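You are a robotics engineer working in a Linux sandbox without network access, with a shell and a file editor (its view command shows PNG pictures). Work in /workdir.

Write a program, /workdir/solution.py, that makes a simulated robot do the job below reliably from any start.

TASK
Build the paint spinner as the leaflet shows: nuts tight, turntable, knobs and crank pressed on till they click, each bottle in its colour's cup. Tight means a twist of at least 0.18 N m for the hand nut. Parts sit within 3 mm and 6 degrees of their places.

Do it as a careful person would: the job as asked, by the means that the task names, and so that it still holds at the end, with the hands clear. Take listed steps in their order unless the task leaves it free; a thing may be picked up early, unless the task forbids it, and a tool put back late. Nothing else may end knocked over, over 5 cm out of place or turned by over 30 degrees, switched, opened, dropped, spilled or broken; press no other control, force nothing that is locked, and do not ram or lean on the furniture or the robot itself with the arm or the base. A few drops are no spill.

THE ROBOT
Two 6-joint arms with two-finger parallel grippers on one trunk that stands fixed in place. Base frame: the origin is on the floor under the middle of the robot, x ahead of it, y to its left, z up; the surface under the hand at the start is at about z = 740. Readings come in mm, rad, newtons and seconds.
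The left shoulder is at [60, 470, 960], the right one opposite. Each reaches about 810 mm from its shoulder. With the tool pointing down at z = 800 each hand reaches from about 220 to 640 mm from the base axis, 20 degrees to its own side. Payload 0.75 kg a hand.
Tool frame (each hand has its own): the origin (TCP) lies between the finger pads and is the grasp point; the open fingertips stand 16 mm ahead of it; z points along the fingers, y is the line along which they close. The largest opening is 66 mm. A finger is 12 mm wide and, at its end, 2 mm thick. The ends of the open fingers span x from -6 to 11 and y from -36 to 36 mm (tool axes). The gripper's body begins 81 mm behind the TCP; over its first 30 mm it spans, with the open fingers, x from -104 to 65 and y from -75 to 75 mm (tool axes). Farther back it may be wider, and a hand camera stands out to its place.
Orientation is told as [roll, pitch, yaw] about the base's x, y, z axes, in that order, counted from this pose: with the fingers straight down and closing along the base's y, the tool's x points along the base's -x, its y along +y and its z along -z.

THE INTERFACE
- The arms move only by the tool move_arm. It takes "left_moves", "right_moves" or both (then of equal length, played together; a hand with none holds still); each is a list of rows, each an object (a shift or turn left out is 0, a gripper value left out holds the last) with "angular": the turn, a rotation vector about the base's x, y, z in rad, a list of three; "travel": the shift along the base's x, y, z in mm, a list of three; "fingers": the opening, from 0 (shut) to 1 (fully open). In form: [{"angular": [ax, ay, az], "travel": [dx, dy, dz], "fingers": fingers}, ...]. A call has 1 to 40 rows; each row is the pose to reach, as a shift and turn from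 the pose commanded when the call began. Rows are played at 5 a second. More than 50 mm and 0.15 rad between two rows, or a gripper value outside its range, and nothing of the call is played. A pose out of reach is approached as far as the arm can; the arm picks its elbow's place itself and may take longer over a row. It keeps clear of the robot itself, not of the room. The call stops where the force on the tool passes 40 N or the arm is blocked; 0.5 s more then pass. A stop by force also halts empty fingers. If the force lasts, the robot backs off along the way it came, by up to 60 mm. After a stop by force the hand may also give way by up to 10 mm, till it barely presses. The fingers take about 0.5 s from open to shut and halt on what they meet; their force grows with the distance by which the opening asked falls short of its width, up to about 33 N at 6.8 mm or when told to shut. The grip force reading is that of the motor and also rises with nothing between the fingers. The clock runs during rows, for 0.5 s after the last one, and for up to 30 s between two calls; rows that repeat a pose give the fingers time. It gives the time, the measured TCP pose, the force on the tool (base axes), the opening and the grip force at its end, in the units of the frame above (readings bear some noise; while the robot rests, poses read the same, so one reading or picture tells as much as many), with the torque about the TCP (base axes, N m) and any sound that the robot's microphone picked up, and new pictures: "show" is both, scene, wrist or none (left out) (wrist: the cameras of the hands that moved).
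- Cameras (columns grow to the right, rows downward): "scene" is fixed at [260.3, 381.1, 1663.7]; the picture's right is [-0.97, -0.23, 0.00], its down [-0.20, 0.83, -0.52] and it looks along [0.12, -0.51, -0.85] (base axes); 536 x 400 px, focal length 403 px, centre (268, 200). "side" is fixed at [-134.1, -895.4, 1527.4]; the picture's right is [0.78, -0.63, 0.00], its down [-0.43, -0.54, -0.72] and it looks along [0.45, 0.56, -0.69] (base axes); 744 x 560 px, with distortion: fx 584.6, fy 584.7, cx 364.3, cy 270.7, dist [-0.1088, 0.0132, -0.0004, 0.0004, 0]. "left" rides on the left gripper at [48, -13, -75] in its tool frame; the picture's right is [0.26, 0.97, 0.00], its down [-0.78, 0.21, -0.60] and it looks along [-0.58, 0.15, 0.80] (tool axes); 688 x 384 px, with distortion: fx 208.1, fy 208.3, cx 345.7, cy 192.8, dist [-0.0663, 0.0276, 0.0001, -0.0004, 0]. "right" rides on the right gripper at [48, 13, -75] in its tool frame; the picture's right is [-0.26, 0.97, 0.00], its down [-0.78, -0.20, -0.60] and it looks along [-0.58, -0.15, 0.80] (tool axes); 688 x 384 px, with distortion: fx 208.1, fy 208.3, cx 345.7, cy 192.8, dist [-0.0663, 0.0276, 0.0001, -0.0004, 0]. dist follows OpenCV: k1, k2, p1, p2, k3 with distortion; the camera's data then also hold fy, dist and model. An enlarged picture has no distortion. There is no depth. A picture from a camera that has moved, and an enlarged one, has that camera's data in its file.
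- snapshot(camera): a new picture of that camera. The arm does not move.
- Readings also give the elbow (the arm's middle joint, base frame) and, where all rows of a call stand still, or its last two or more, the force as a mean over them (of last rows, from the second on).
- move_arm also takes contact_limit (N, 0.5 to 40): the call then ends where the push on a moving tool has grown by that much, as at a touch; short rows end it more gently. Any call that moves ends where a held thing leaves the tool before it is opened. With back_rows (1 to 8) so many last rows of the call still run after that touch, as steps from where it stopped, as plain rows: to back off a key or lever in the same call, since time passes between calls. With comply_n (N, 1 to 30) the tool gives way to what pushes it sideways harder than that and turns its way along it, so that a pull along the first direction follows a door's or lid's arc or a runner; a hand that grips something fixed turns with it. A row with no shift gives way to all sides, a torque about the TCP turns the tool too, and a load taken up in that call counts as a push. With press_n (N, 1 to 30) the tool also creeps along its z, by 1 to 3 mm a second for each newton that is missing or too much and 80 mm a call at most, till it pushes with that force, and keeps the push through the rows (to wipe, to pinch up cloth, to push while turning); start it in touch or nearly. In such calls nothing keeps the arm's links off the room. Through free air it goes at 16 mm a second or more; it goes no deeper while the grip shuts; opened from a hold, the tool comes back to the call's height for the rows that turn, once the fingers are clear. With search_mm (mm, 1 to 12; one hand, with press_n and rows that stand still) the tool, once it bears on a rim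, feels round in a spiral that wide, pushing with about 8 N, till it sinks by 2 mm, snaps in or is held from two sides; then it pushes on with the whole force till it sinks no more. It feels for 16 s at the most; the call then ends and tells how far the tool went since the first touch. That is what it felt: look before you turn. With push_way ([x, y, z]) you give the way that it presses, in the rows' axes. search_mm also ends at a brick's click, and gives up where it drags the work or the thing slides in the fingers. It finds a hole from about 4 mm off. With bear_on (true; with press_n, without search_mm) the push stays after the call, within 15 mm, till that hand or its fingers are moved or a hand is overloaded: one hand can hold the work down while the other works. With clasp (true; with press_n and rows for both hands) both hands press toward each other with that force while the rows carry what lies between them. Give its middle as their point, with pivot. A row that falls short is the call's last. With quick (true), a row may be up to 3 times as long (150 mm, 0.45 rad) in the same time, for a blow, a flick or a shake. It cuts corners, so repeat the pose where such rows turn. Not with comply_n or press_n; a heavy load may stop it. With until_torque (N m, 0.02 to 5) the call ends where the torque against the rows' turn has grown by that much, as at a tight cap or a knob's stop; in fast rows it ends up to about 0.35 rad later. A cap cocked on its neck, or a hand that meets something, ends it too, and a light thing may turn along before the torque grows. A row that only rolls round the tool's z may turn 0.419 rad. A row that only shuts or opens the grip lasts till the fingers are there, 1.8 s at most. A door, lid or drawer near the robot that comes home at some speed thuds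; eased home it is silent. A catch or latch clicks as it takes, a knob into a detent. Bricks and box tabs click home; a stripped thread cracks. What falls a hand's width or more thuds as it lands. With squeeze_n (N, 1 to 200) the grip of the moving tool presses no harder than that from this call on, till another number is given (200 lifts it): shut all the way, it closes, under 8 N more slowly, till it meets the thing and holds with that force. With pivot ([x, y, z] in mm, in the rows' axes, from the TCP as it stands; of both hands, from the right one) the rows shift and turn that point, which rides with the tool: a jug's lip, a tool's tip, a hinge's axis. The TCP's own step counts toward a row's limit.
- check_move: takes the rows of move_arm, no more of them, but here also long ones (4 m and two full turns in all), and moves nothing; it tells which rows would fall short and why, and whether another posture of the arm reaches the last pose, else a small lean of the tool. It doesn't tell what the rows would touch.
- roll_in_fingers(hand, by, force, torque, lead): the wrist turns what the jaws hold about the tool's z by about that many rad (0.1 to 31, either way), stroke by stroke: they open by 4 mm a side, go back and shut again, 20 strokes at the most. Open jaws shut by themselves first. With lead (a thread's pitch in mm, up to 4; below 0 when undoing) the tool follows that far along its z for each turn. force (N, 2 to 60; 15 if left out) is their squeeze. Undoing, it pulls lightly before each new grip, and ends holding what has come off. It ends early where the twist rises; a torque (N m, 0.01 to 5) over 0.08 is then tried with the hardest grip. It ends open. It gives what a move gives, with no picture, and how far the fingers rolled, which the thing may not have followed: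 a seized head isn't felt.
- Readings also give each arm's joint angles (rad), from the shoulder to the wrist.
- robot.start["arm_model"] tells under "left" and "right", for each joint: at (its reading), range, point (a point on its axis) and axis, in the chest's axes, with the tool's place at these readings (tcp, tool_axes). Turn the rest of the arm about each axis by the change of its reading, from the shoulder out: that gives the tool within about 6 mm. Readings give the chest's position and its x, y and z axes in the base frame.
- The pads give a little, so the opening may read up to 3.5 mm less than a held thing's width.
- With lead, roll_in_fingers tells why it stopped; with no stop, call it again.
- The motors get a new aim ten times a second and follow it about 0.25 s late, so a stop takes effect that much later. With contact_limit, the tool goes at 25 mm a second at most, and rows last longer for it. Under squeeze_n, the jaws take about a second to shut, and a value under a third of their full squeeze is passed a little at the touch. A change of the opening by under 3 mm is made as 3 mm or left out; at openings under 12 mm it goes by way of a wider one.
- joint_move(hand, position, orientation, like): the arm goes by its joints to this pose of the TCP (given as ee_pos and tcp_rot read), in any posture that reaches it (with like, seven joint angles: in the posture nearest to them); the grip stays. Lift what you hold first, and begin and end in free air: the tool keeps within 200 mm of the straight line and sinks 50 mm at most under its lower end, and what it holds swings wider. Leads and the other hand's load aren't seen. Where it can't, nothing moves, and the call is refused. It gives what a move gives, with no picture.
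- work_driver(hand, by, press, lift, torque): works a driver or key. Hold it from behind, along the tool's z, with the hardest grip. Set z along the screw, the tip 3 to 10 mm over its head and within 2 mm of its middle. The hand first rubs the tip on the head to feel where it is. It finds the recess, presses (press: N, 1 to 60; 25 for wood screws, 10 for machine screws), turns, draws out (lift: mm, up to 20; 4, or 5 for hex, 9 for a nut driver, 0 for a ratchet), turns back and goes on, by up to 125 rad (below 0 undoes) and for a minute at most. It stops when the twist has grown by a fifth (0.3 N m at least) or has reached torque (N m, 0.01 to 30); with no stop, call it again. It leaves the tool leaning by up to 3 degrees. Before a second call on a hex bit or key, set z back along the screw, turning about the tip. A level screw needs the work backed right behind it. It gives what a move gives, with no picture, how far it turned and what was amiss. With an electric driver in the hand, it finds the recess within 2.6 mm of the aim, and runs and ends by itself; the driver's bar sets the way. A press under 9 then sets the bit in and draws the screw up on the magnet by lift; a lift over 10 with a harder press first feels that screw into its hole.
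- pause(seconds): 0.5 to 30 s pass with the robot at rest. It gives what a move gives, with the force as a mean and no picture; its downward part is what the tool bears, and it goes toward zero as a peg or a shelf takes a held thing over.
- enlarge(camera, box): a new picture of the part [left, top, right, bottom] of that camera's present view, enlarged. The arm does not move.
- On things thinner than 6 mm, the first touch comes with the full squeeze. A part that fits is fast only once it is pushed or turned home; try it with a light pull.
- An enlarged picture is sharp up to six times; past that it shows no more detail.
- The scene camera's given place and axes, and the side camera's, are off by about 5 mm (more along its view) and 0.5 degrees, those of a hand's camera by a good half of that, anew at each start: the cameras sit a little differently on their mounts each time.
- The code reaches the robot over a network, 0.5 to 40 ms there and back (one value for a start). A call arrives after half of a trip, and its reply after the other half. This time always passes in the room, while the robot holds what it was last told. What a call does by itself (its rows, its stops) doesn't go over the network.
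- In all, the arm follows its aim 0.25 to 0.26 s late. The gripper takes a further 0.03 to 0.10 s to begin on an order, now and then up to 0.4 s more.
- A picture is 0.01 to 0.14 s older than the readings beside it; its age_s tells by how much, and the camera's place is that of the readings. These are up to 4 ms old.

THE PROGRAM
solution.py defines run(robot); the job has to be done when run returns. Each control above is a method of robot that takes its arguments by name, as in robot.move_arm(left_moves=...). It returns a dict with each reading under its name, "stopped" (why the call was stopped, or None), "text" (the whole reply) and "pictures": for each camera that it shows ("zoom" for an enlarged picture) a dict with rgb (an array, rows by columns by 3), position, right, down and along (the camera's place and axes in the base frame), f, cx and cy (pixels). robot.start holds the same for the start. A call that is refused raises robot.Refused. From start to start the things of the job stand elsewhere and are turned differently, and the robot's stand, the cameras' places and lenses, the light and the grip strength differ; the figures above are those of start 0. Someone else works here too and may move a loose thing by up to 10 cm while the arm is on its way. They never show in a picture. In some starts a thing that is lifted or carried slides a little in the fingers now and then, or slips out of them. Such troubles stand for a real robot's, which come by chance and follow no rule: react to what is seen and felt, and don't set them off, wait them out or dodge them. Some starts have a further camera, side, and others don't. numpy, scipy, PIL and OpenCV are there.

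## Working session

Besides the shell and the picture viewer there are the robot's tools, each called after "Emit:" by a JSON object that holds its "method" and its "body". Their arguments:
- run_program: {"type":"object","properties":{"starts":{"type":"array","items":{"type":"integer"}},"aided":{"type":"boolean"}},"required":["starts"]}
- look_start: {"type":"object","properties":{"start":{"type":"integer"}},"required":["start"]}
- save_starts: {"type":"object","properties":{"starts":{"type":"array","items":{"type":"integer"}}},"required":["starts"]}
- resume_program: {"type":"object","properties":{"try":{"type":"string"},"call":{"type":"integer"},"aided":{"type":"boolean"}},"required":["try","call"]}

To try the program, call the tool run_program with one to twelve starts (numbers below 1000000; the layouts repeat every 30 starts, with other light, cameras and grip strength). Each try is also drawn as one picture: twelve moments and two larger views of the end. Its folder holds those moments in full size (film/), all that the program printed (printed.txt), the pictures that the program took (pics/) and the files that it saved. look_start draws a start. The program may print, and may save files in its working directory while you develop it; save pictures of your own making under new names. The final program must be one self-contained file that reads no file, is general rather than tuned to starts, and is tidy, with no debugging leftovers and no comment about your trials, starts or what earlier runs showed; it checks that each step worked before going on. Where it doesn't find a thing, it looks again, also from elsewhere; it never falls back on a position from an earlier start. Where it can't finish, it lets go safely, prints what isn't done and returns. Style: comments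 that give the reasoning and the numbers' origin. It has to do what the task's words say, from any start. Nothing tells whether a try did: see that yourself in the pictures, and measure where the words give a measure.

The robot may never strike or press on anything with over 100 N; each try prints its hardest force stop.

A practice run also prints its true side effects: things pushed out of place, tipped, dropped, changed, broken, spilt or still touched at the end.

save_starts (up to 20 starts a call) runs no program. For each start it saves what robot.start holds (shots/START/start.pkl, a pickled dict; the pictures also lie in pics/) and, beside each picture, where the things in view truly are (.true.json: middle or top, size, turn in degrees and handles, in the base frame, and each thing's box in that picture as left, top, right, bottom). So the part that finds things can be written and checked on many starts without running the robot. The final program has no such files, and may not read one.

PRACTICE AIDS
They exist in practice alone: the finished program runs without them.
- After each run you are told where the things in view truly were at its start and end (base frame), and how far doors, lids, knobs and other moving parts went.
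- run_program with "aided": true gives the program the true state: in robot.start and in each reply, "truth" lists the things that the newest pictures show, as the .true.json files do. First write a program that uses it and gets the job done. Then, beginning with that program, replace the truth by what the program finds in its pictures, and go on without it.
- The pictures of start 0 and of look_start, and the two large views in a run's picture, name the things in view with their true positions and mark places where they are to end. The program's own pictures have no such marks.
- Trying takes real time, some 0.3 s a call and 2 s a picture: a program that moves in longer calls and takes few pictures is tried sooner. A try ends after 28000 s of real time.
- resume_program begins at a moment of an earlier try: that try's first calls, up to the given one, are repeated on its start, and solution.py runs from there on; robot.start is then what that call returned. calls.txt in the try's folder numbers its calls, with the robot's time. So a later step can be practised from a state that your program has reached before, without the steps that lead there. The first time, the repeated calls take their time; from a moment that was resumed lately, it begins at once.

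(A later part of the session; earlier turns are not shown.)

Emit:
{"method": "run_program", "body": {"starts": [337,351,341,345,332,353,330,336,339,343,348,350]}}

```text
start 337: the program ran to its end; ended at 1875 s after 1190 calls; force stops 0; side effects: none; picture: runs/029_start337/film.png
truly, at the start (base frame, mm): spinner base middle [480.0, -189.0, 771.0], turned -84.0 degrees; crank gear middle [578.0, -422.0, 776.0], turned -86.0 degrees; double gear middle [458.0, -431.0, 762.0], turned -86.0 degrees; spindle gear middle [462.0, 26.0, 778.0], turned -148.0 degrees; spacer middle [300.0, 10.0, 763.0], turned -168.0 degrees; spacer middle [375.0, -346.0, 757.0], turned 162.0 degrees; gear bridge middle [487.0, -632.0, 760.0], turned 177.0 degrees; splash guard middle [605.0, 195.0, 767.0], turned -96.0 degrees; paper dish middle [318.0, 270.0, 752.0], turned 61.0 degrees; squeeze bottle middle [673.0, -387.0, 778.0], turned 78.0 degrees; squeeze bottle middle [672.0, -334.0, 778.0], turned -136.0 degrees; squeeze bottle middle [543.0, -502.0, 783.0], turned 156.0 degrees; hand nut middle [286.0, 59.0, 753.0], turned -120.0 degrees; hand nut middle [314.0, -506.0, 753.0], turned -70.0 degrees; crank middle [367.0, -513.0, 756.0], turned 4.0 degrees; crank grip middle [361.0, -425.0, 754.0], turned -4.0 degrees
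truly, at the end (base frame, mm): spinner base middle [481.0, -189.0, 771.0], turned -83.0 degrees; crank gear middle [499.0, -262.0, 779.0], turned -69.0 degrees; double gear middle [492.0, -202.0, 765.0], turned -52.0 degrees; spindle gear middle [485.0, -143.0, 781.0], turned -144.0 degrees; spacer middle [475.0, -51.0, 766.0], turned -164.0 degrees; spacer middle [506.0, -324.0, 766.0], turned 155.0 degrees; gear bridge middle [490.0, -188.0, 789.0], turned -83.0 degrees; splash guard middle [485.0, -144.0, 811.0], turned 177.0 degrees; paper dish middle [486.0, -143.0, 814.0], turned -86.0 degrees; squeeze bottle middle [424.0, -244.0, 787.0], turned 102.0 degrees; squeeze bottle middle [429.0, -285.0, 787.0], turned -81.0 degrees; squeeze bottle middle [432.0, -327.0, 787.0], turned -125.0 degrees; hand nut middle [475.0, -52.0, 796.0], turned -152.0 degrees; hand nut middle [506.0, -324.0, 796.0], turned -74.0 degrees; crank middle [501.0, -275.0, 810.0], turned -81.0 degrees; crank grip middle [503.0, -290.0, 822.0], turned -54.0 degrees
parts 17 t 152.4

start 351: the program ran to its end; ended at 2061 s after 1292 calls; force stops 0; side effects: none; picture: runs/029_start351/film.png
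truly, at the start (base frame, mm): spinner base middle [482.0, -125.0, 771.0], turned -79.0 degrees; crank gear middle [586.0, -357.0, 776.0], turned -81.0 degrees; double gear middle [447.0, -411.0, 762.0], turned -166.0 degrees; spindle gear middle [280.0, 53.0, 778.0], turned 82.0 degrees; spacer middle [400.0, 70.0, 763.0], turned 166.0 degrees; spacer middle [370.0, -242.0, 757.0], turned 83.0 degrees; gear bridge middle [599.0, -578.0, 754.0], turned -168.0 degrees; splash guard middle [499.0, 247.0, 768.0], turned -83.0 degrees; paper dish middle [335.0, 239.0, 753.0], turned -83.0 degrees; squeeze bottle middle [633.0, -469.0, 783.0], turned -1.0 degrees; squeeze bottle middle [572.0, -458.0, 783.0], turned -81.0 degrees; squeeze bottle middle [376.0, -523.0, 783.0], turned 75.0 degrees; hand nut middle [255.0, 228.0, 753.0], turned -167.0 degrees; hand nut middle [361.0, -403.0, 753.0], turned 99.0 degrees; crank middle [361.0, -460.0, 756.0], turned 66.0 degrees; crank grip middle [397.0, -655.0, 748.0], turned -103.0 degrees
truly, at the end (base frame, mm): spinner base middle [481.0, -124.0, 771.0], turned -78.0 degrees; crank gear middle [506.0, -195.0, 779.0], turned -87.0 degrees; double gear middle [493.0, -137.0, 765.0], turned -157.0 degrees; spindle gear middle [481.0, -78.0, 781.0], turned 81.0 degrees; spacer middle [462.0, 12.0, 766.0], turned 119.0 degrees; spacer middle [519.0, -256.0, 766.0], turned 43.0 degrees; gear bridge middle [491.0, -123.0, 789.0], turned -78.0 degrees; splash guard middle [481.0, -79.0, 811.0], turned -168.0 degrees; paper dish middle [481.0, -78.0, 814.0], turned 22.0 degrees; squeeze bottle middle [429.0, -183.0, 787.0], turned 56.0 degrees; squeeze bottle middle [438.0, -224.0, 787.0], turned 9.0 degrees; squeeze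 bottle middle [447.0, -266.0, 787.0], turned -178.0 degrees; hand nut middle [462.0, 12.0, 796.0], turned -76.0 degrees; hand nut middle [519.0, -256.0, 796.0], turned 33.0 degrees; crank middle [509.0, -208.0, 810.0], turned -77.0 degrees; crank grip middle [512.0, -223.0, 822.0], turned -5.0 degrees
parts 17 t 151.3

start 341: the program ran to its end; ended at 2219 s after 1284 calls; force stops 0; side effects: none; picture: runs/029_start341/film.png
truly, at the start (base frame, mm): spinner base middle [400.0, -311.0, 771.0], turned 172.0 degrees; crank gear middle [426.0, -584.0, 776.0], turned -104.0 degrees; double gear middle [310.0, -555.0, 762.0], turned -104.0 degrees; spindle gear middle [291.0, -184.0, 756.0], turned -15.0 degrees; spacer middle [461.0, -146.0, 763.0], turned -6.0 degrees; spacer middle [240.0, -478.0, 763.0], turned -150.0 degrees; gear bridge middle [288.0, -722.0, 762.0], turned -14.0 degrees; splash guard middle [651.0, 21.0, 767.0], turned -110.0 degrees; paper dish middle [362.0, 123.0, 753.0], turned 32.0 degrees; squeeze bottle middle [521.0, -707.0, 778.0], turned -149.0 degrees; squeeze bottle middle [430.0, -685.0, 783.0], turned 3.0 degrees; squeeze bottle middle [330.0, -668.0, 783.0], turned -179.0 degrees; hand nut middle [290.0, -44.0, 753.0], turned 66.0 degrees; hand nut middle [201.0, -537.0, 753.0], turned 76.0 degrees; crank middle [193.0, -636.0, 756.0], turned -18.0 degrees; crank grip middle [258.0, -639.0, 760.0], turned 76.0 degrees
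truly, at the end (base frame, mm): spinner base middle [397.0, -317.0, 771.0], turned 169.0 degrees; crank gear middle [321.0, -312.0, 779.0], turned -29.0 degrees; double gear middle [380.0, -324.0, 765.0], turned -66.0 degrees; spindle gear middle [439.0, -335.0, 781.0], turned 83.0 degrees; spacer middle [530.0, -353.0, 766.0], turned 60.0 degrees; spacer middle [260.0, -300.0, 766.0], turned -133.0 degrees; gear bridge middle [395.0, -326.0, 789.0], turned 169.0 degrees; splash guard middle [439.0, -335.0, 811.0], turned -177.0 degrees; paper dish middle [438.0, -336.0, 814.0], turned 36.0 degrees; squeeze bottle middle [362.0, -245.0, 787.0], turned 61.0 degrees; squeeze bottle middle [321.0, -237.0, 787.0], turned 36.0 degrees; squeeze bottle middle [279.0, -229.0, 787.0], turned -146.0 degrees; hand nut middle [529.0, -353.0, 796.0], turned 110.0 degrees; hand nut middle [260.0, -301.0, 796.0], turned 103.0 degrees; crank middle [192.0, -636.0, 756.0], turned -18.0 degrees; crank grip middle [257.0, -639.0, 760.0], turned 76.0 degrees
parts 17 t 244.2
crank Failure('the crank: is out of reach')
grip KeyError('crank')

start 345: the program ran to its end; ended at 1850 s after 1138 calls; force stops 0; side effects: none; picture: runs/029_start345/film.png
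truly, at the start (base frame, mm): spinner base middle [458.0, -334.0, 771.0], turned -173.0 degrees; crank gear middle [529.0, -610.0, 776.0], turned -93.0 degrees; double gear middle [410.0, -603.0, 762.0], turned -93.0 degrees; spindle gear middle [468.0, -143.0, 778.0], turned -112.0 degrees; spacer middle [302.0, -139.0, 763.0], turned -109.0 degrees; spacer middle [388.0, -477.0, 757.0], turned 161.0 degrees; gear bridge middle [420.0, -772.0, 762.0], turned -3.0 degrees; splash guard middle [543.0, 2.0, 768.0], turned -93.0 degrees; paper dish middle [371.0, 108.0, 752.0], turned -97.0 degrees; squeeze bottle middle [629.0, -687.0, 778.0], turned -56.0 degrees; squeeze bottle middle [491.0, -688.0, 783.0], turned -88.0 degrees; squeeze bottle middle [435.0, -718.0, 783.0], turned 121.0 degrees; hand nut middle [307.0, 1.0, 753.0], turned 78.0 degrees; hand nut middle [277.0, -605.0, 753.0], turned -145.0 degrees; crank middle [281.0, -665.0, 756.0], turned -2.0 degrees; crank grip middle [374.0, -696.0, 760.0], turned 87.0 degrees
truly, at the end (base frame, mm): spinner base middle [458.0, -335.0, 771.0], turned -173.0 degrees; crank gear middle [386.0, -354.0, 779.0], turned -72.0 degrees; double gear middle [445.0, -347.0, 765.0], turned -81.0 degrees; spindle gear middle [505.0, -340.0, 781.0], turned -125.0 degrees; spacer middle [324.0, -362.0, 766.0], turned -144.0 degrees; spacer middle [596.0, -329.0, 766.0], turned -91.0 degrees; gear bridge middle [460.0, -345.0, 789.0], turned -173.0 degrees; splash guard middle [505.0, -339.0, 811.0], turned -173.0 degrees; paper dish middle [505.0, -340.0, 814.0], turned -103.0 degrees; squeeze bottle middle [404.0, -279.0, 787.0], turned -57.0 degrees; squeeze bottle middle [362.0, -283.0, 787.0], turned -68.0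 degrees; squeeze bottle middle [320.0, -287.0, 787.0], turned 174.0 degrees; hand nut middle [324.0, -361.0, 796.0], turned 82.0 degrees; hand nut middle [596.0, -329.0, 796.0], turned 93.0 degrees; crank middle [373.0, -355.0, 810.0], turned -173.0 degrees; crank grip middle [358.0, -357.0, 822.0], turned 145.0 degrees
parts 17 t 153.6

start 332: the program ran to its end; ended at 2092 s after 1300 calls; force stops 0; side effects: none; picture: runs/029_start332/film.png
truly, at the start (base frame, mm): spinner base middle [476.0, -148.0, 771.0], turned -5.0 degrees; crank gear middle [594.0, -414.0, 776.0], turned -85.0 degrees; double gear middle [474.0, -425.0, 762.0], turned -85.0 degrees; spindle gear middle [338.0, 14.0, 778.0], turned 5.0 degrees; spacer middle [379.0, 24.0, 763.0], turned -85.0 degrees; spacer middle [399.0, -315.0, 757.0], turned -17.0 degrees; gear bridge middle [509.0, -591.0, 762.0], turned 5.0 degrees; splash guard middle [516.0, 216.0, 768.0], turned -86.0 degrees; paper dish middle [309.0, 241.0, 753.0], turned -69.0 degrees; squeeze bottle middle [702.0, -467.0, 778.0], turned -160.0 degrees; squeeze bottle middle [758.0, -484.0, 778.0], turned 71.0 degrees; squeeze bottle middle [513.0, -519.0, 783.0], turned -85.0 degrees; hand nut middle [306.0, 106.0, 753.0], turned -147.0 degrees; hand nut middle [417.0, -529.0, 753.0], turned 16.0 degrees; crank middle [336.0, -512.0, 756.0], turned -85.0 degrees; crank grip middle [378.0, -449.0, 754.0], turned 56.0 degrees
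truly, at the end (base frame, mm): spinner base middle [475.0, -150.0, 771.0], turned -6.0 degrees; crank gear middle [551.0, -148.0, 779.0], turned -94.0 degrees; double gear middle [491.0, -141.0, 765.0], turned -103.0 degrees; spindle gear middle [431.0, -135.0, 781.0], turned -3.0 degrees; spacer middle [340.0, -125.0, 766.0], turned -124.0 degrees; spacer middle [613.0, -155.0, 766.0], turned -109.0 degrees; gear bridge middle [477.0, -140.0, 789.0], turned -6.0 degrees; splash guard middle [433.0, -135.0, 811.0], turned 156.0 degrees; paper dish middle [431.0, -135.0, 814.0], turned -176.0 degrees; squeeze bottle middle [516.0, -218.0, 787.0], turned 18.0 degrees; squeeze bottle middle [559.0, -222.0, 787.0], turned 155.0 degrees; squeeze bottle middle [600.0, -227.0, 787.0], turned -16.0 degrees; hand nut middle [340.0, -126.0, 796.0], turned -40.0 degrees; hand nut middle [613.0, -155.0, 796.0], turned -59.0 degrees; crank middle [563.0, -149.0, 810.0], turned -5.0 degrees; crank grip middle [579.0, -151.0, 822.0], turned -91.0 degrees
parts 17 t 152.8

start 353: the program ran to its end; ended at 2435 s after 1520 calls; force stops 0; side effects: none; picture: runs/029_start353/film.png
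truly, at the start (base frame, mm): spinner base middle [567.0, -95.0, 771.0], turned -20.0 degrees; crank gear middle [710.0, -351.0, 776.0], turned -173.0 degrees; double gear middle [541.0, -342.0, 762.0], turned -86.0 degrees; spindle gear middle [466.0, 109.0, 778.0], turned 158.0 degrees; spacer middle [406.0, 98.0, 763.0], turned 97.0 degrees; spacer middle [455.0, -286.0, 763.0], turned -88.0 degrees; gear bridge middle [605.0, -506.0, 762.0], turned -3.0 degrees; splash guard middle [636.0, 298.0, 768.0], turned 175.0 degrees; paper dish middle [484.0, 337.0, 753.0], turned 2.0 degrees; squeeze bottle middle [801.0, -378.0, 778.0], turned -177.0 degrees; squeeze bottle middle [637.0, -432.0, 783.0], turned -86.0 degrees; squeeze bottle middle [588.0, -435.0, 783.0], turned -36.0 degrees; hand nut middle [340.0, 202.0, 747.0], turned -14.0 degrees; hand nut middle [432.0, -360.0, 753.0], turned 94.0 degrees; crank middle [440.0, -409.0, 756.0], turned -157.0 degrees; crank grip middle [411.0, -489.0, 754.0], turned -84.0 degrees
truly, at the end (base frame, mm): spinner base middle [540.0, -117.0, 771.0], turned -19.0 degrees; crank gear middle [614.0, -133.0, 779.0], turned -153.0 degrees; double gear middle [558.0, -113.0, 765.0], turned -14.0 degrees; spindle gear middle [501.0, -93.0, 781.0], turned 177.0 degrees; spacer middle [415.0, -63.0, 766.0], turned 30.0 degrees; spacer middle [674.0, -153.0, 766.0], turned 43.0 degrees; gear bridge middle [544.0, -108.0, 789.0], turned -19.0 degrees; splash guard middle [502.0, -92.0, 811.0], turned 72.0 degrees; paper dish middle [501.0, -92.0, 814.0], turned -113.0 degrees; squeeze bottle middle [564.0, -193.0, 787.0], turned -105.0 degrees; squeeze bottle middle [605.0, -206.0, 787.0], turned -90.0 degrees; squeeze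 bottle middle [645.0, -220.0, 787.0], turned 82.0 degrees; hand nut middle [414.0, -63.0, 796.0], turned -114.0 degrees; hand nut middle [673.0, -153.0, 796.0], turned -117.0 degrees; crank middle [626.0, -137.0, 810.0], turned -20.0 degrees; crank grip middle [641.0, -142.0, 822.0], turned -95.0 degrees
parts 17 t 151.6

start 330: the program ran to its end; ended at 2262 s after 1438 calls; force stops 0; side effects: none; picture: runs/029_start330/film.png
truly, at the start (base frame, mm): spinner base middle [434.0, -289.0, 771.0], turned -26.0 degrees; crank gear middle [482.0, -549.0, 776.0], turned -98.0 degrees; double gear middle [363.0, -532.0, 762.0], turned -98.0 degrees; spindle gear middle [406.0, -94.0, 778.0], turned -11.0 degrees; spacer middle [370.0, -68.0, 763.0], turned -98.0 degrees; spacer middle [285.0, -424.0, 749.0], turned 7.0 degrees; gear bridge middle [359.0, -701.0, 762.0], turned -8.0 degrees; splash guard middle [585.0, 84.0, 768.0], turned -172.0 degrees; paper dish middle [345.0, 169.0, 753.0], turned -98.0 degrees; squeeze bottle middle [565.0, -670.0, 752.0], turned -104.0 degrees; squeeze bottle middle [595.0, -595.0, 778.0], turned -102.0 degrees; squeeze bottle middle [306.0, -622.0, 783.0], turned 49.0 degrees; hand nut middle [400.0, 73.0, 753.0], turned -21.0 degrees; hand nut middle [269.0, -500.0, 753.0], turned -142.0 degrees; crank middle [245.0, -593.0, 756.0], turned 94.0 degrees; crank grip middle [351.0, -754.0, 748.0], turned 49.0 degrees
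truly, at the end (base frame, mm): spinner base middle [432.0, -292.0, 771.0], turned -27.0 degrees; crank gear middle [504.0, -317.0, 779.0], turned -60.0 degrees; double gear middle [450.0, -289.0, 765.0], turned -75.0 degrees; spindle gear middle [397.0, -263.0, 781.0], turned -23.0 degrees; spacer middle [315.0, -221.0, 766.0], turned -82.0 degrees; spacer middle [560.0, -345.0, 766.0], turned 42.0 degrees; gear bridge middle [436.0, -283.0, 789.0], turned -27.0 degrees; splash guard middle [396.0, -262.0, 811.0], turned -148.0 degrees; paper dish middle [397.0, -263.0, 814.0], turned -50.0 degrees; squeeze bottle middle [447.0, -370.0, 787.0], turned -53.0 degrees; squeeze bottle middle [485.0, -388.0, 787.0], turned 114.0 degrees; squeeze bottle middle [522.0, -408.0, 787.0], turned 156.0 degrees; hand nut middle [559.0, -345.0, 796.0], turned -161.0 degrees; hand nut middle [315.0, -221.0, 796.0], turned -147.0 degrees; crank middle [515.0, -323.0, 810.0], turned -29.0 degrees; crank grip middle [528.0, -330.0, 822.0], turned 91.0 degrees
parts 17 t 153.1

start 336: the program ran to its end; ended at 2317 s after 1482 calls; force stops 0; side effects: none; picture: runs/029_start336/film.png
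truly, at the start (base frame, mm): spinner base middle [545.0, -150.0, 771.0], turned 0.0 degrees; crank gear middle [676.0, -322.0, 776.0], turned -100.0 degrees; double gear middle [553.0, -400.0, 762.0], turned -78.0 degrees; spindle gear middle [352.0, 24.0, 778.0], turned -68.0 degrees; spacer middle [462.0, -8.0, 749.0], turned 12.0 degrees; spacer middle [568.0, -298.0, 757.0], turned 55.0 degrees; gear bridge middle [608.0, -560.0, 762.0], turned 12.0 degrees; splash guard middle [616.0, 223.0, 767.0], turned -155.0 degrees; paper dish middle [359.0, 198.0, 753.0], turned -78.0 degrees; squeeze bottle middle [813.0, -479.0, 778.0], turned 83.0 degrees; squeeze bottle middle [698.0, -488.0, 783.0], turned 41.0 degrees; squeeze bottle middle [460.0, -512.0, 783.0], turned -88.0 degrees; hand nut middle [270.0, 170.0, 748.0], turned 77.0 degrees; hand nut middle [448.0, -433.0, 753.0], turned 102.0 degrees; crank middle [503.0, -507.0, 756.0], turned 92.0 degrees; crank grip middle [710.0, -595.0, 748.0], turned 72.0 degrees
truly, at the end (base frame, mm): spinner base middle [522.0, -164.0, 771.0], turned 0.0 degrees; crank gear middle [597.0, -153.0, 779.0], turned -110.0 degrees; double gear middle [537.0, -153.0, 765.0], turned -30.0 degrees; spindle gear middle [477.0, -154.0, 781.0], turned -121.0 degrees; spacer middle [386.0, -154.0, 766.0], turned 44.0 degrees; spacer middle [659.0, -154.0, 766.0], turned 4.0 degrees; gear bridge middle [522.0, -154.0, 789.0], turned 0.0 degrees; splash guard middle [477.0, -155.0, 811.0], turned 117.0 degrees; paper dish middle [477.0, -154.0, 814.0], turned -77.0 degrees; squeeze bottle middle [571.0, -226.0, 787.0], turned 156.0 degrees; squeeze bottle middle [612.0, -226.0, 787.0], turned 57.0 degrees; squeeze bottle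 middle [655.0, -226.0, 787.0], turned -129.0 degrees; hand nut middle [659.0, -153.0, 796.0], turned -94.0 degrees; hand nut middle [385.0, -154.0, 796.0], turned 137.0 degrees; crank middle [609.0, -155.0, 810.0], turned -8.0 degrees; crank grip middle [625.0, -157.0, 822.0], turned -165.0 degrees
parts 17 t 154.2

start 339: the program ran to its end; ended at 2022 s after 1241 calls; force stops 0; side effects: none; picture: runs/029_start339/film.png
truly, at the start (base frame, mm): spinner base middle [473.0, -230.0, 771.0], turned -96.0 degrees; crank gear middle [526.0, -482.0, 776.0], turned -96.0 degrees; double gear middle [407.0, -469.0, 762.0], turned -96.0 degrees; spindle gear middle [358.0, -1.0, 778.0], turned 39.0 degrees; spacer middle [290.0, 12.0, 749.0], turned -90.0 degrees; spacer middle [337.0, -372.0, 757.0], turned 159.0 degrees; gear bridge middle [409.0, -638.0, 762.0], turned -6.0 degrees; splash guard middle [642.0, 147.0, 768.0], turned -104.0 degrees; paper dish middle [374.0, 232.0, 753.0], turned -58.0 degrees; squeeze bottle middle [676.0, -587.0, 778.0], turned 99.0 degrees; squeeze bottle middle [610.0, -392.0, 778.0], turned -115.0 degrees; squeeze bottle middle [302.0, -571.0, 783.0], turned 24.0 degrees; hand nut middle [313.0, 127.0, 750.0], turned 151.0 degrees; hand nut middle [280.0, -469.0, 753.0], turned 103.0 degrees; crank middle [251.0, -545.0, 756.0], turned -95.0 degrees; crank grip middle [392.0, -543.0, 754.0], turned -123.0 degrees
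truly, at the end (base frame, mm): spinner base middle [472.0, -230.0, 771.0], turned -96.0 degrees; crank gear middle [474.0, -305.0, 779.0], turned -87.0 degrees; double gear middle [481.0, -246.0, 765.0], turned -92.0 degrees; spindle gear middle [487.0, -186.0, 781.0], turned -32.0 degrees; spacer middle [496.0, -95.0, 766.0], turned 132.0 degrees; spacer middle [468.0, -367.0, 766.0], turned -148.0 degrees; gear bridge middle [481.0, -231.0, 789.0], turned -96.0 degrees; splash guard middle [487.0, -186.0, 811.0], turned -55.0 degrees; paper dish middle [487.0, -186.0, 814.0], turned -11.0 degrees; squeeze bottle middle [405.0, -271.0, 787.0], turned -164.0 degrees; squeeze bottle middle [400.0, -313.0, 787.0], turned -179.0 degrees; squeeze bottle middle [397.0, -355.0, 787.0], turned 138.0 degrees; hand nut middle [496.0, -95.0, 796.0], turned 20.0 degrees; hand nut middle [468.0, -367.0, 796.0], turned 99.0 degrees; crank middle [472.0, -318.0, 810.0], turned -98.0 degrees; crank grip middle [470.0, -333.0, 822.0], turned -72.0 degrees
parts 17 t 156.6

start 343: the program ran to its end; ended at 1955 s after 1216 calls; force stops 0; side effects: none; picture: runs/029_start343/film.png
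truly, at the start (base frame, mm): spinner base middle [486.0, -80.0, 771.0], turned -78.0 degrees; crank gear middle [613.0, -307.0, 776.0], turned -81.0 degrees; double gear middle [494.0, -326.0, 762.0], turned -81.0 degrees; spindle gear middle [446.0, 121.0, 778.0], turned -7.0 degrees; spacer middle [303.0, 79.0, 763.0], turned 13.0 degrees; spacer middle [423.0, -346.0, 763.0], turned 79.0 degrees; gear bridge middle [541.0, -489.0, 762.0], turned 9.0 degrees; splash guard middle [559.0, 317.0, 768.0], turned 43.0 degrees; paper dish middle [280.0, 336.0, 753.0], turned 58.0 degrees; squeeze bottle middle [724.0, -375.0, 752.0], turned -80.0 degrees; squeeze bottle middle [770.0, -440.0, 778.0], turned -145.0 degrees; squeeze bottle middle [539.0, -417.0, 783.0], turned -81.0 degrees; hand nut middle [413.0, 354.0, 753.0], turned -76.0 degrees; hand nut middle [378.0, -368.0, 753.0], turned 2.0 degrees; crank middle [381.0, -414.0, 756.0], turned 21.0 degrees; crank grip middle [476.0, -439.0, 754.0], turned 167.0 degrees
truly, at the end (base frame, mm): spinner base middle [487.0, -79.0, 771.0], turned -78.0 degrees; crank gear middle [512.0, -151.0, 779.0], turned -54.0 degrees; double gear middle [499.0, -92.0, 765.0], turned -109.0 degrees; spindle gear middle [487.0, -33.0, 781.0], turned 18.0 degrees; spacer middle [468.0, 56.0, 766.0], turned -1.0 degrees; spacer middle [525.0, -212.0, 766.0], turned 155.0 degrees; gear bridge middle [496.0, -77.0, 789.0], turned -78.0 degrees; splash guard middle [486.0, -32.0, 811.0], turned 90.0 degrees; paper dish middle [487.0, -33.0, 814.0], turned 134.0 degrees; squeeze bottle middle [435.0, -139.0, 787.0], turned -60.0 degrees; squeeze bottle middle [444.0, -180.0, 787.0], turned -14.0 degrees; squeeze bottle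 middle [453.0, -222.0, 787.0], turned 4.0 degrees; hand nut middle [468.0, 57.0, 796.0], turned 162.0 degrees; hand nut middle [525.0, -211.0, 796.0], turned -35.0 degrees; crank middle [515.0, -163.0, 810.0], turned -77.0 degrees; crank grip middle [519.0, -178.0, 822.0], turned -45.0 degrees
parts 17 t 151.7

start 348: the program ran to its end; ended at 2070 s after 1316 calls; force stops 0; side effects: none; picture: runs/029_start348/film.png
truly, at the start (base frame, mm): spinner base middle [526.0, -137.0, 771.0], turned 5.0 degrees; crank gear middle [654.0, -388.0, 776.0], turned -81.0 degrees; double gear middle [535.0, -406.0, 762.0], turned -81.0 degrees; spindle gear middle [497.0, 46.0, 778.0], turned 58.0 degrees; spacer middle [365.0, 18.0, 763.0], turned -63.0 degrees; spacer middle [534.0, -285.0, 757.0], turned -124.0 degrees; gear bridge middle [580.0, -569.0, 762.0], turned 9.0 degrees; splash guard middle [584.0, 224.0, 768.0], turned 96.0 degrees; paper dish middle [386.0, 213.0, 753.0], turned -90.0 degrees; squeeze bottle middle [769.0, -380.0, 778.0], turned -78.0 degrees; squeeze bottle middle [778.0, -446.0, 778.0], turned 21.0 degrees; squeeze bottle middle [534.0, -513.0, 783.0], turned -154.0 degrees; hand nut middle [318.0, 68.0, 753.0], turned 24.0 degrees; hand nut middle [393.0, -429.0, 753.0], turned 18.0 degrees; crank middle [396.0, -513.0, 756.0], turned 133.0 degrees; crank grip middle [485.0, -505.0, 754.0], turned 125.0 degrees
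truly, at the end (base frame, mm): spinner base middle [504.0, -154.0, 771.0], turned 5.0 degrees; crank gear middle [577.0, -138.0, 779.0], turned -52.0 degrees; double gear middle [518.0, -143.0, 765.0], turned -75.0 degrees; spindle gear middle [458.0, -147.0, 781.0], turned -48.0 degrees; spacer middle [366.0, -155.0, 766.0], turned -103.0 degrees; spacer middle [640.0, -132.0, 766.0], turned -71.0 degrees; gear bridge middle [502.0, -144.0, 789.0], turned 5.0 degrees; splash guard middle [458.0, -147.0, 811.0], turned -6.0 degrees; paper dish middle [457.0, -147.0, 814.0], turned 141.0 degrees; squeeze bottle middle [557.0, -213.0, 787.0], turned -14.0 degrees; squeeze bottle middle [599.0, -209.0, 787.0], turned 81.0 degrees; squeeze bottle middle [640.0, -205.0, 787.0], turned -49.0 degrees; hand nut middle [366.0, -155.0, 796.0], turned 19.0 degrees; hand nut middle [639.0, -132.0, 796.0], turned 104.0 degrees; crank middle [590.0, -137.0, 810.0], turned 2.0 degrees; crank grip middle [605.0, -136.0, 822.0], turned -75.0 degrees
parts 17 t 152.2

start 350: the program ran to its end; ended at 2539 s after 1566 calls; force stops 0; side effects: none; picture: runs/029_start350/film.png
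truly, at the start (base frame, mm): spinner base middle [528.0, -96.0, 771.0], turned -77.0 degrees; crank gear middle [654.0, -314.0, 776.0], turned -78.0 degrees; double gear middle [537.0, -339.0, 762.0], turned -78.0 degrees; spindle gear middle [443.0, 117.0, 778.0], turned -78.0 degrees; spacer middle [385.0, 100.0, 763.0], turned -78.0 degrees; spacer middle [444.0, -262.0, 757.0], turned -90.0 degrees; gear bridge middle [590.0, -499.0, 762.0], turned 12.0 degrees; splash guard middle [557.0, 295.0, 768.0], turned 61.0 degrees; paper dish middle [308.0, 338.0, 752.0], turned 174.0 degrees; squeeze bottle middle [771.0, -395.0, 752.0], turned -84.0 degrees; squeeze bottle middle [733.0, -245.0, 778.0], turned -154.0 degrees; squeeze bottle middle [675.0, -538.0, 778.0], turned 30.0 degrees; hand nut middle [424.0, 175.0, 753.0], turned 74.0 degrees; hand nut middle [462.0, -414.0, 753.0], turned -159.0 degrees; crank middle [609.0, -422.0, 756.0], turned 42.0 degrees; crank grip middle [481.0, -473.0, 754.0], turned -54.0 degrees
truly, at the end (base frame, mm): spinner base middle [526.0, -98.0, 771.0], turned -77.0 degrees; crank gear middle [552.0, -169.0, 779.0], turned -140.0 degrees; double gear middle [538.0, -110.0, 765.0], turned -31.0 degrees; spindle gear middle [526.0, -52.0, 781.0], turned -76.0 degrees; spacer middle [506.0, 37.0, 766.0], turned -74.0 degrees; spacer middle [566.0, -229.0, 766.0], turned -105.0 degrees; gear bridge middle [535.0, -96.0, 789.0], turned -77.0 degrees; splash guard middle [523.0, -45.0, 816.0], turned -39.0 degrees; paper dish middle [526.0, -52.0, 814.0], turned -24.0 degrees; squeeze bottle middle [475.0, -158.0, 787.0], turned 136.0 degrees; squeeze bottle middle [484.0, -199.0, 787.0], turned -51.0 degrees; squeeze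 bottle middle [494.0, -240.0, 787.0], turned 101.0 degrees; hand nut middle [505.0, 38.0, 796.0], turned 83.0 degrees; hand nut middle [566.0, -229.0, 796.0], turned -154.0 degrees; crank middle [556.0, -181.0, 810.0], turned -69.0 degrees; crank grip middle [562.0, -195.0, 822.0], turned -65.0 degrees
parts 17 t 153.9
```

```bash
cd /workdir; for s in 337 351 341 345 332 353 330 336 339 343 348 350; do echo "== $s"; grep -h -A2 'SHOVE FAILED' runs/029_start$s/log.txt | cut -c1-200; grep -h 'SHOVED\|see bridge inspect\|tell_roll\|see bridge grasp' runs/029_start$s/log.txt | cut -c1-170; grep -h 'see bridge check_load' runs/029_start$s/log.txt | head -1 | cut -c1-170; done
```

```text
== 337
# 108 201s SHOVE FAILED e(g);job.locate(g);note('SHOVED',g.middle-a,np.degrees(tilt_of(g.M)))
    ~~~~~~~~~^^^
  File "solution.py", line 2443, in shove
# 108 201s SHOVE FAILED e(g);job.locate(g);note('SHOVED',g.middle-a,np.degrees(tilt_of(g.M)))
# 306 469s see bridge inspect 0.94 d [-0.54 -0.08  0.32] [-1.31 -0.   -0.16] at [ 485.48 -629.61  755.5 ] tilt 18.80
# 310 474s see bridge tell_roll 0.96 d [-0.28 -0.15  0.11] [-0.11  0.07  0.69] at [ 485.41 -628.51  755.44] tilt 19.50
# 313 481s see bridge grasp 0.95 d [ 0.03 -0.39 -0.08] [-0.13 -2.28 -0.26] at [ 485.27 -630.8   755.18] tilt 19.50
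# 319 489s see bridge check_load 0.93 d [-0.19 -0.2   0.29] [-0.35 -1.99  0.13] at [ 483.38 -630.9   780.12] tilt 19.55
== 351
# 108 196s SHOVE FAILED e(g);job.locate(g);note('SHOVED',g.middle-a,np.degrees(tilt_of(g.M)))
    ~~~~~~~~~^^^
  File "solution.py", line 2443, in shove
# 108 196s SHOVE FAILED e(g);job.locate(g);note('SHOVED',g.middle-a,np.degrees(tilt_of(g.M)))
# 290 447s see bridge inspect 0.95 d [-0.23 -0.4  -0.06] [ 1.29 -0.74 -1.51] at [ 602.34 -575.06  747.58] tilt 20.74
# 294 452s see bridge tell_roll 0.96 d [-0.5  -0.23  0.09] [-0.25  0.06  0.63] at [ 602.18 -575.58  747.87] tilt 20.57
# 300 470s see bridge inspect 0.95 d [ 0.04 -0.1  -0.06] [ 0.14  0.6  -0.74] at [ 602.32 -574.98  747.13] tilt 20.59
# 304 474s see bridge tell_roll 0.96 d [-0.49 -0.23  0.12] [-0.24  0.04  0.67] at [ 602.08 -575.34  747.65] tilt 20.64
# 310 493s see bridge inspect 0.95 d [-0.13 -0.18 -0.07] [ 0.4   0.16 -0.34] at [ 602.48 -575.18  747.31] tilt 20.48
# 314 498s see bridge tell_roll 0.97 d [-0.51 -0.35  0.23] [-0.29 -0.06  0.59] at [ 602.04 -575.33  747.54] tilt 20.63
# 320 516s see bridge inspect 0.94 d [-0.17 -0.22 -0.06] [ 0.56  0.23 -0.48] at [ 602.6  -575.09  747.06] tilt 20.43
# 324 521s see bridge tell_roll 0.96 d [-0.62  0.11 -0.12] [0.39 0.22 0.68] at [ 601.92 -575.35  747.51] tilt 20.60
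# 327 527s see bridge grasp 1.00 d [ 0.26  0.37 -0.12] [1.22 0.27 0.51] at [ 603.14 -575.07  748.03] tilt 20.93
# 334 536s see bridge check_load 0.97 d [ 0.36 -0.4  -0.43] [-0.4   1.04  0.65] at [ 602.3  -572.44  773.69] tilt 21.59
== 341
# 375 586s see bridge inspect 0.98 d [-0.7   0.54  0.09] [-0.94  0.95 -0.02] at [ 278.35 -726.53  755.16] tilt 3.34
# 379 591s see bridge tell_roll 0.96 d [ 0.25  0.56 -0.34] [ 0.97 -0.    0.42] at [ 278.83 -725.61  756.12] tilt 0.34
# 382 597s see bridge grasp 0.98 d [-0.07 -0.04  0.15] [ 1.27 -0.38 -0.16] at [ 280.1  -725.98  755.96] tilt 0.25
# 389 605s see bridge check_load 0.96 d [-0.04 -0.24 -0.16] [0.59 1.15 0.46] at [ 280.32 -724.1   784.36] tilt 0.79
== 345
# 303 493s see bridge inspect 0.98 d [-1.86 -1.54  0.4 ] [-0.79 -0.46  0.78] at [ 417.05 -774.77  756.88] tilt 3.68
# 307 498s see bridge tell_roll 0.98 d [-0.38  1.31 -0.68] [ 1.8  -0.03  0.63] at [ 417.27 -773.36  756.37] tilt 0.61
# 310 504s see bridge grasp 0.96 d [ 0.04 -0.06 -0.02] [ 1.15 -0.68  0.55] at [ 418.42 -774.04  756.93] tilt 0.56
# 318 514s see bridge check_load 0.90 d [-0.03 -0.   -0.02] [0.37 0.71 1.07] at [ 417.91 -773.23  785.39] tilt 0.48
== 332
# 120 224s SHOVED [ 9.98 19.28  0.96] 90.38
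# 303 471s see bridge inspect 0.99 d [1.91 0.32 0.23] [-2.64 -0.19  0.29] at [ 510.28 -589.88  756.02] tilt 1.64
# 307 476s see bridge tell_roll 0.96 d [-0.01  1.24 -0.64] [1.67 0.46 1.03] at [ 510.52 -589.65  755.46] tilt 0.48
# 310 483s see bridge grasp 0.96 d [-0.58 -0.06 -0.03] [-0.64 -0.73  0.01] at [ 509.88 -590.38  755.47] tilt 0.19
# 316 491s see bridge check_load 0.92 d [-0.07 -0.18  0.05] [ 0.33 -1.07  1.11] at [ 508.73 -589.88  781.29] tilt 0.15
== 353
# 108 197s SHOVE FAILED e(g);job.locate(g);note('SHOVED',g.middle-a,np.degrees(tilt_of(g.M)))
    ~~~~~~~~~^^^
  File "solution.py", line 2443, in shove
# 108 197s SHOVE FAILED e(g);job.locate(g);note('SHOVED',g.middle-a,np.degrees(tilt_of(g.M)))
# 317 513s see bridge inspect 0.98 d [ 2.28 -0.05  0.07] [-0.52  1.09  1.19] at [ 604.05 -511.91  754.56] tilt 0.62
# 321 518s see bridge tell_roll 0.96 d [-1.06 -0.02  0.06] [-0.18  0.15  0.69] at [ 604.13 -513.48  752.99] tilt 0.15
# 324 525s see bridge grasp 0.93 d [0.15 0.16 0.11] [0.31 2.65 0.45] at [ 604.44 -510.83  753.44] tilt 0.25
# 339 551s see bridge inspect 0.89 d [-0.32 -0.05 -4.09] [-1.1  -5.78  8.75] at [ 602.45 -517.83  754.75] tilt 0.58
# 343 556s see bridge tell_roll 0.91 d [ 1.93 -0.5  -0.41] [-0.47 -0.63  0.81] at [ 601.79 -516.49  752.56] tilt 0.86
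# 346 563s see bridge grasp 0.95 d [-0.57  0.25  0.07] [ 1.4  -0.04  1.06] at [ 603.19 -516.54  753.62] tilt 0.33
# 330 533s see bridge check_load 0.90 d [ 0.65 -0.21 -0.12] [-0.42  1.    0.39] at [ 602.74 -511.17  779.88] tilt 0.78
== 330
# 108 201s SHOVE FAILED e(g);job.locate(g);note('SHOVED',g.middle-a,np.degrees(tilt_of(g.M)))
    ~~~~~~~~~^^^
  File "solution.py", line 2443, in shove
# 108 201s SHOVE FAILED e(g);job.locate(g);note('SHOVED',g.middle-a,np.degrees(tilt_of(g.M)))
# 319 488s see bridge inspect 0.98 d [-0.58 -0.49 -0.1 ] [ 0.09 -0.1  -0.74] at [ 358.27 -699.71  755.96] tilt 3.11
# 323 493s see bridge tell_roll 0.96 d [ 0.41  0.29 -0.24] [0.57 0.06 0.46] at [ 359.13 -699.1   756.62] tilt 0.14
# 326 500s see bridge grasp 0.97 d [-0.5   0.04  0.02] [-1.69 -0.65  0.62] at [ 357.44 -699.75  757.24] tilt 0.38
# 333 508s see bridge check_load 0.95 d [ 0.08  0.07 -0.29] [0.2  1.31 0.01] at [ 356.7  -698.99  788.4 ] tilt 0.24
== 336
# 108 202s SHOVE FAILED e(g);job.locate(g);note('SHOVED',g.middle-a,np.degrees(tilt_of(g.M)))
    ~~~~~~~~~^^^
  File "solution.py", line 2443, in shove
# 108 202s SHOVE FAILED e(g);job.locate(g);note('SHOVED',g.middle-a,np.degrees(tilt_of(g.M)))
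# 310 497s see bridge inspect 0.98 d [-0.67  0.34  0.06] [-1.88 -0.01  2.17] at [ 602.76 -554.14  759.05] tilt 1.70
# 314 502s see bridge tell_roll 0.96 d [-0.31  0.45 -0.26] [0.39 0.37 0.82] at [ 603.12 -554.68  758.1 ] tilt 0.59
# 317 509s see bridge grasp 0.97 d [-0.82  0.17 -0.19] [-0.38  0.06  0.59] at [ 602.75 -554.61  758.69] tilt 0.55
# 323 517s see bridge check_load 0.93 d [ 0.03 -0.28  0.1 ] [ 0.45 -0.24  0.12] at [ 601.83 -554.64  782.61] tilt 0.40
== 339
# 108 203s SHOVE FAILED e(g);job.locate(g);note('SHOVED',g.middle-a,np.degrees(tilt_of(g.M)))
    ~~~~~~~~~^^^
  File "solution.py", line 2443, in shove
# 108 203s SHOVE FAILED e(g);job.locate(g);note('SHOVED',g.middle-a,np.degrees(tilt_of(g.M)))
# 345 578s see bridge inspect 0.98 d [ 0.53 -1.09  0.15] [-0.97 -0.52  0.94] at [ 407.4  -641.49  754.79] tilt 1.79
# 349 583s see bridge tell_roll 0.96 d [ 0.46  0.49 -0.27] [0.81 0.12 0.4 ] at [ 408.16 -641.15  754.26] tilt 0.53
# 352 590s see bridge grasp 0.98 d [-0.57  0.01  0.1 ] [-0.49  0.5   0.06] at [ 407.67 -640.64  754.31] tilt 0.16
# 360 601s see bridge check_load 0.93 d [-0.04 -0.27 -0.03] [-0.3  -0.13 -0.55] at [ 407.57 -640.67  781.18] tilt 0.15
== 343
# 122 230s SHOVED [-23.91  13.04   0.61] 89.27
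# 366 610s see bridge inspect 0.99 d [ 1.65  0.28 -0.17] [0.81 0.71 0.87] at [ 531.35 -495.59  755.13] tilt 1.11
# 370 616s see bridge tell_roll 0.97 d [ 0.36  0.49 -0.2 ] [0.5  0.2  0.43] at [ 532.29 -495.37  754.31] tilt 0.56
# 373 622s see bridge grasp 0.98 d [-0.59 -0.05  0.02] [-0.74  0.02 -0.22] at [ 531.55 -495.35  754.09] tilt 0.25
# 382 633s see bridge check_load 0.94 d [-0.29 -0.29  0.09] [-0.1  -0.16 -0.23] at [ 532.13 -495.87  781.94] tilt 0.49
== 348
# 120 224s SHOVED [-5.19 21.98 -0.31] 89.48
# 316 506s see bridge inspect 0.97 d [ 0.12  0.33 -0.11] [-0.36 -0.73  1.85] at [ 570.32 -573.64  756.6 ] tilt 1.40
# 320 511s see bridge tell_roll 0.96 d [-1.3   0.44 -0.4 ] [1.08 0.13 0.54] at [ 570.55 -574.4   754.72] tilt 0.24
# 323 518s see bridge grasp 0.99 d [-0.54  0.15  0.03] [-0.43  0.78  0.45] at [ 570.12 -573.62  755.18] tilt 0.39
# 331 528s see bridge check_load 0.94 d [ 0.34 -0.19  0.09] [ 0.31  1.32 -0.73] at [ 571.8  -572.7   782.09] tilt 0.51
== 350
# 120 224s SHOVED [14.86 17.15  1.44] 90.30
# 395 656s see bridge inspect 0.98 d [-1.95  0.93  0.06] [-2.91 -0.71  4.27] at [ 587.82 -500.2   757.03] tilt 2.51
# 399 662s see bridge tell_roll 0.96 d [ 0.6   0.32 -0.14] [0.33 0.4  0.57] at [ 587.85 -499.03  755.57] tilt 0.14
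# 402 668s see bridge grasp 1.00 d [-0.24  0.12  0.06] [-1.08 -0.42 -0.7 ] at [ 586.77 -499.45  754.87] tilt 0.40
# 410 679s see bridge check_load 0.97 d [-0.44 -0.56 -0.2 ] [0.62 0.78 1.47] at [ 588.16 -499.15  783.41] tilt 0.95
```

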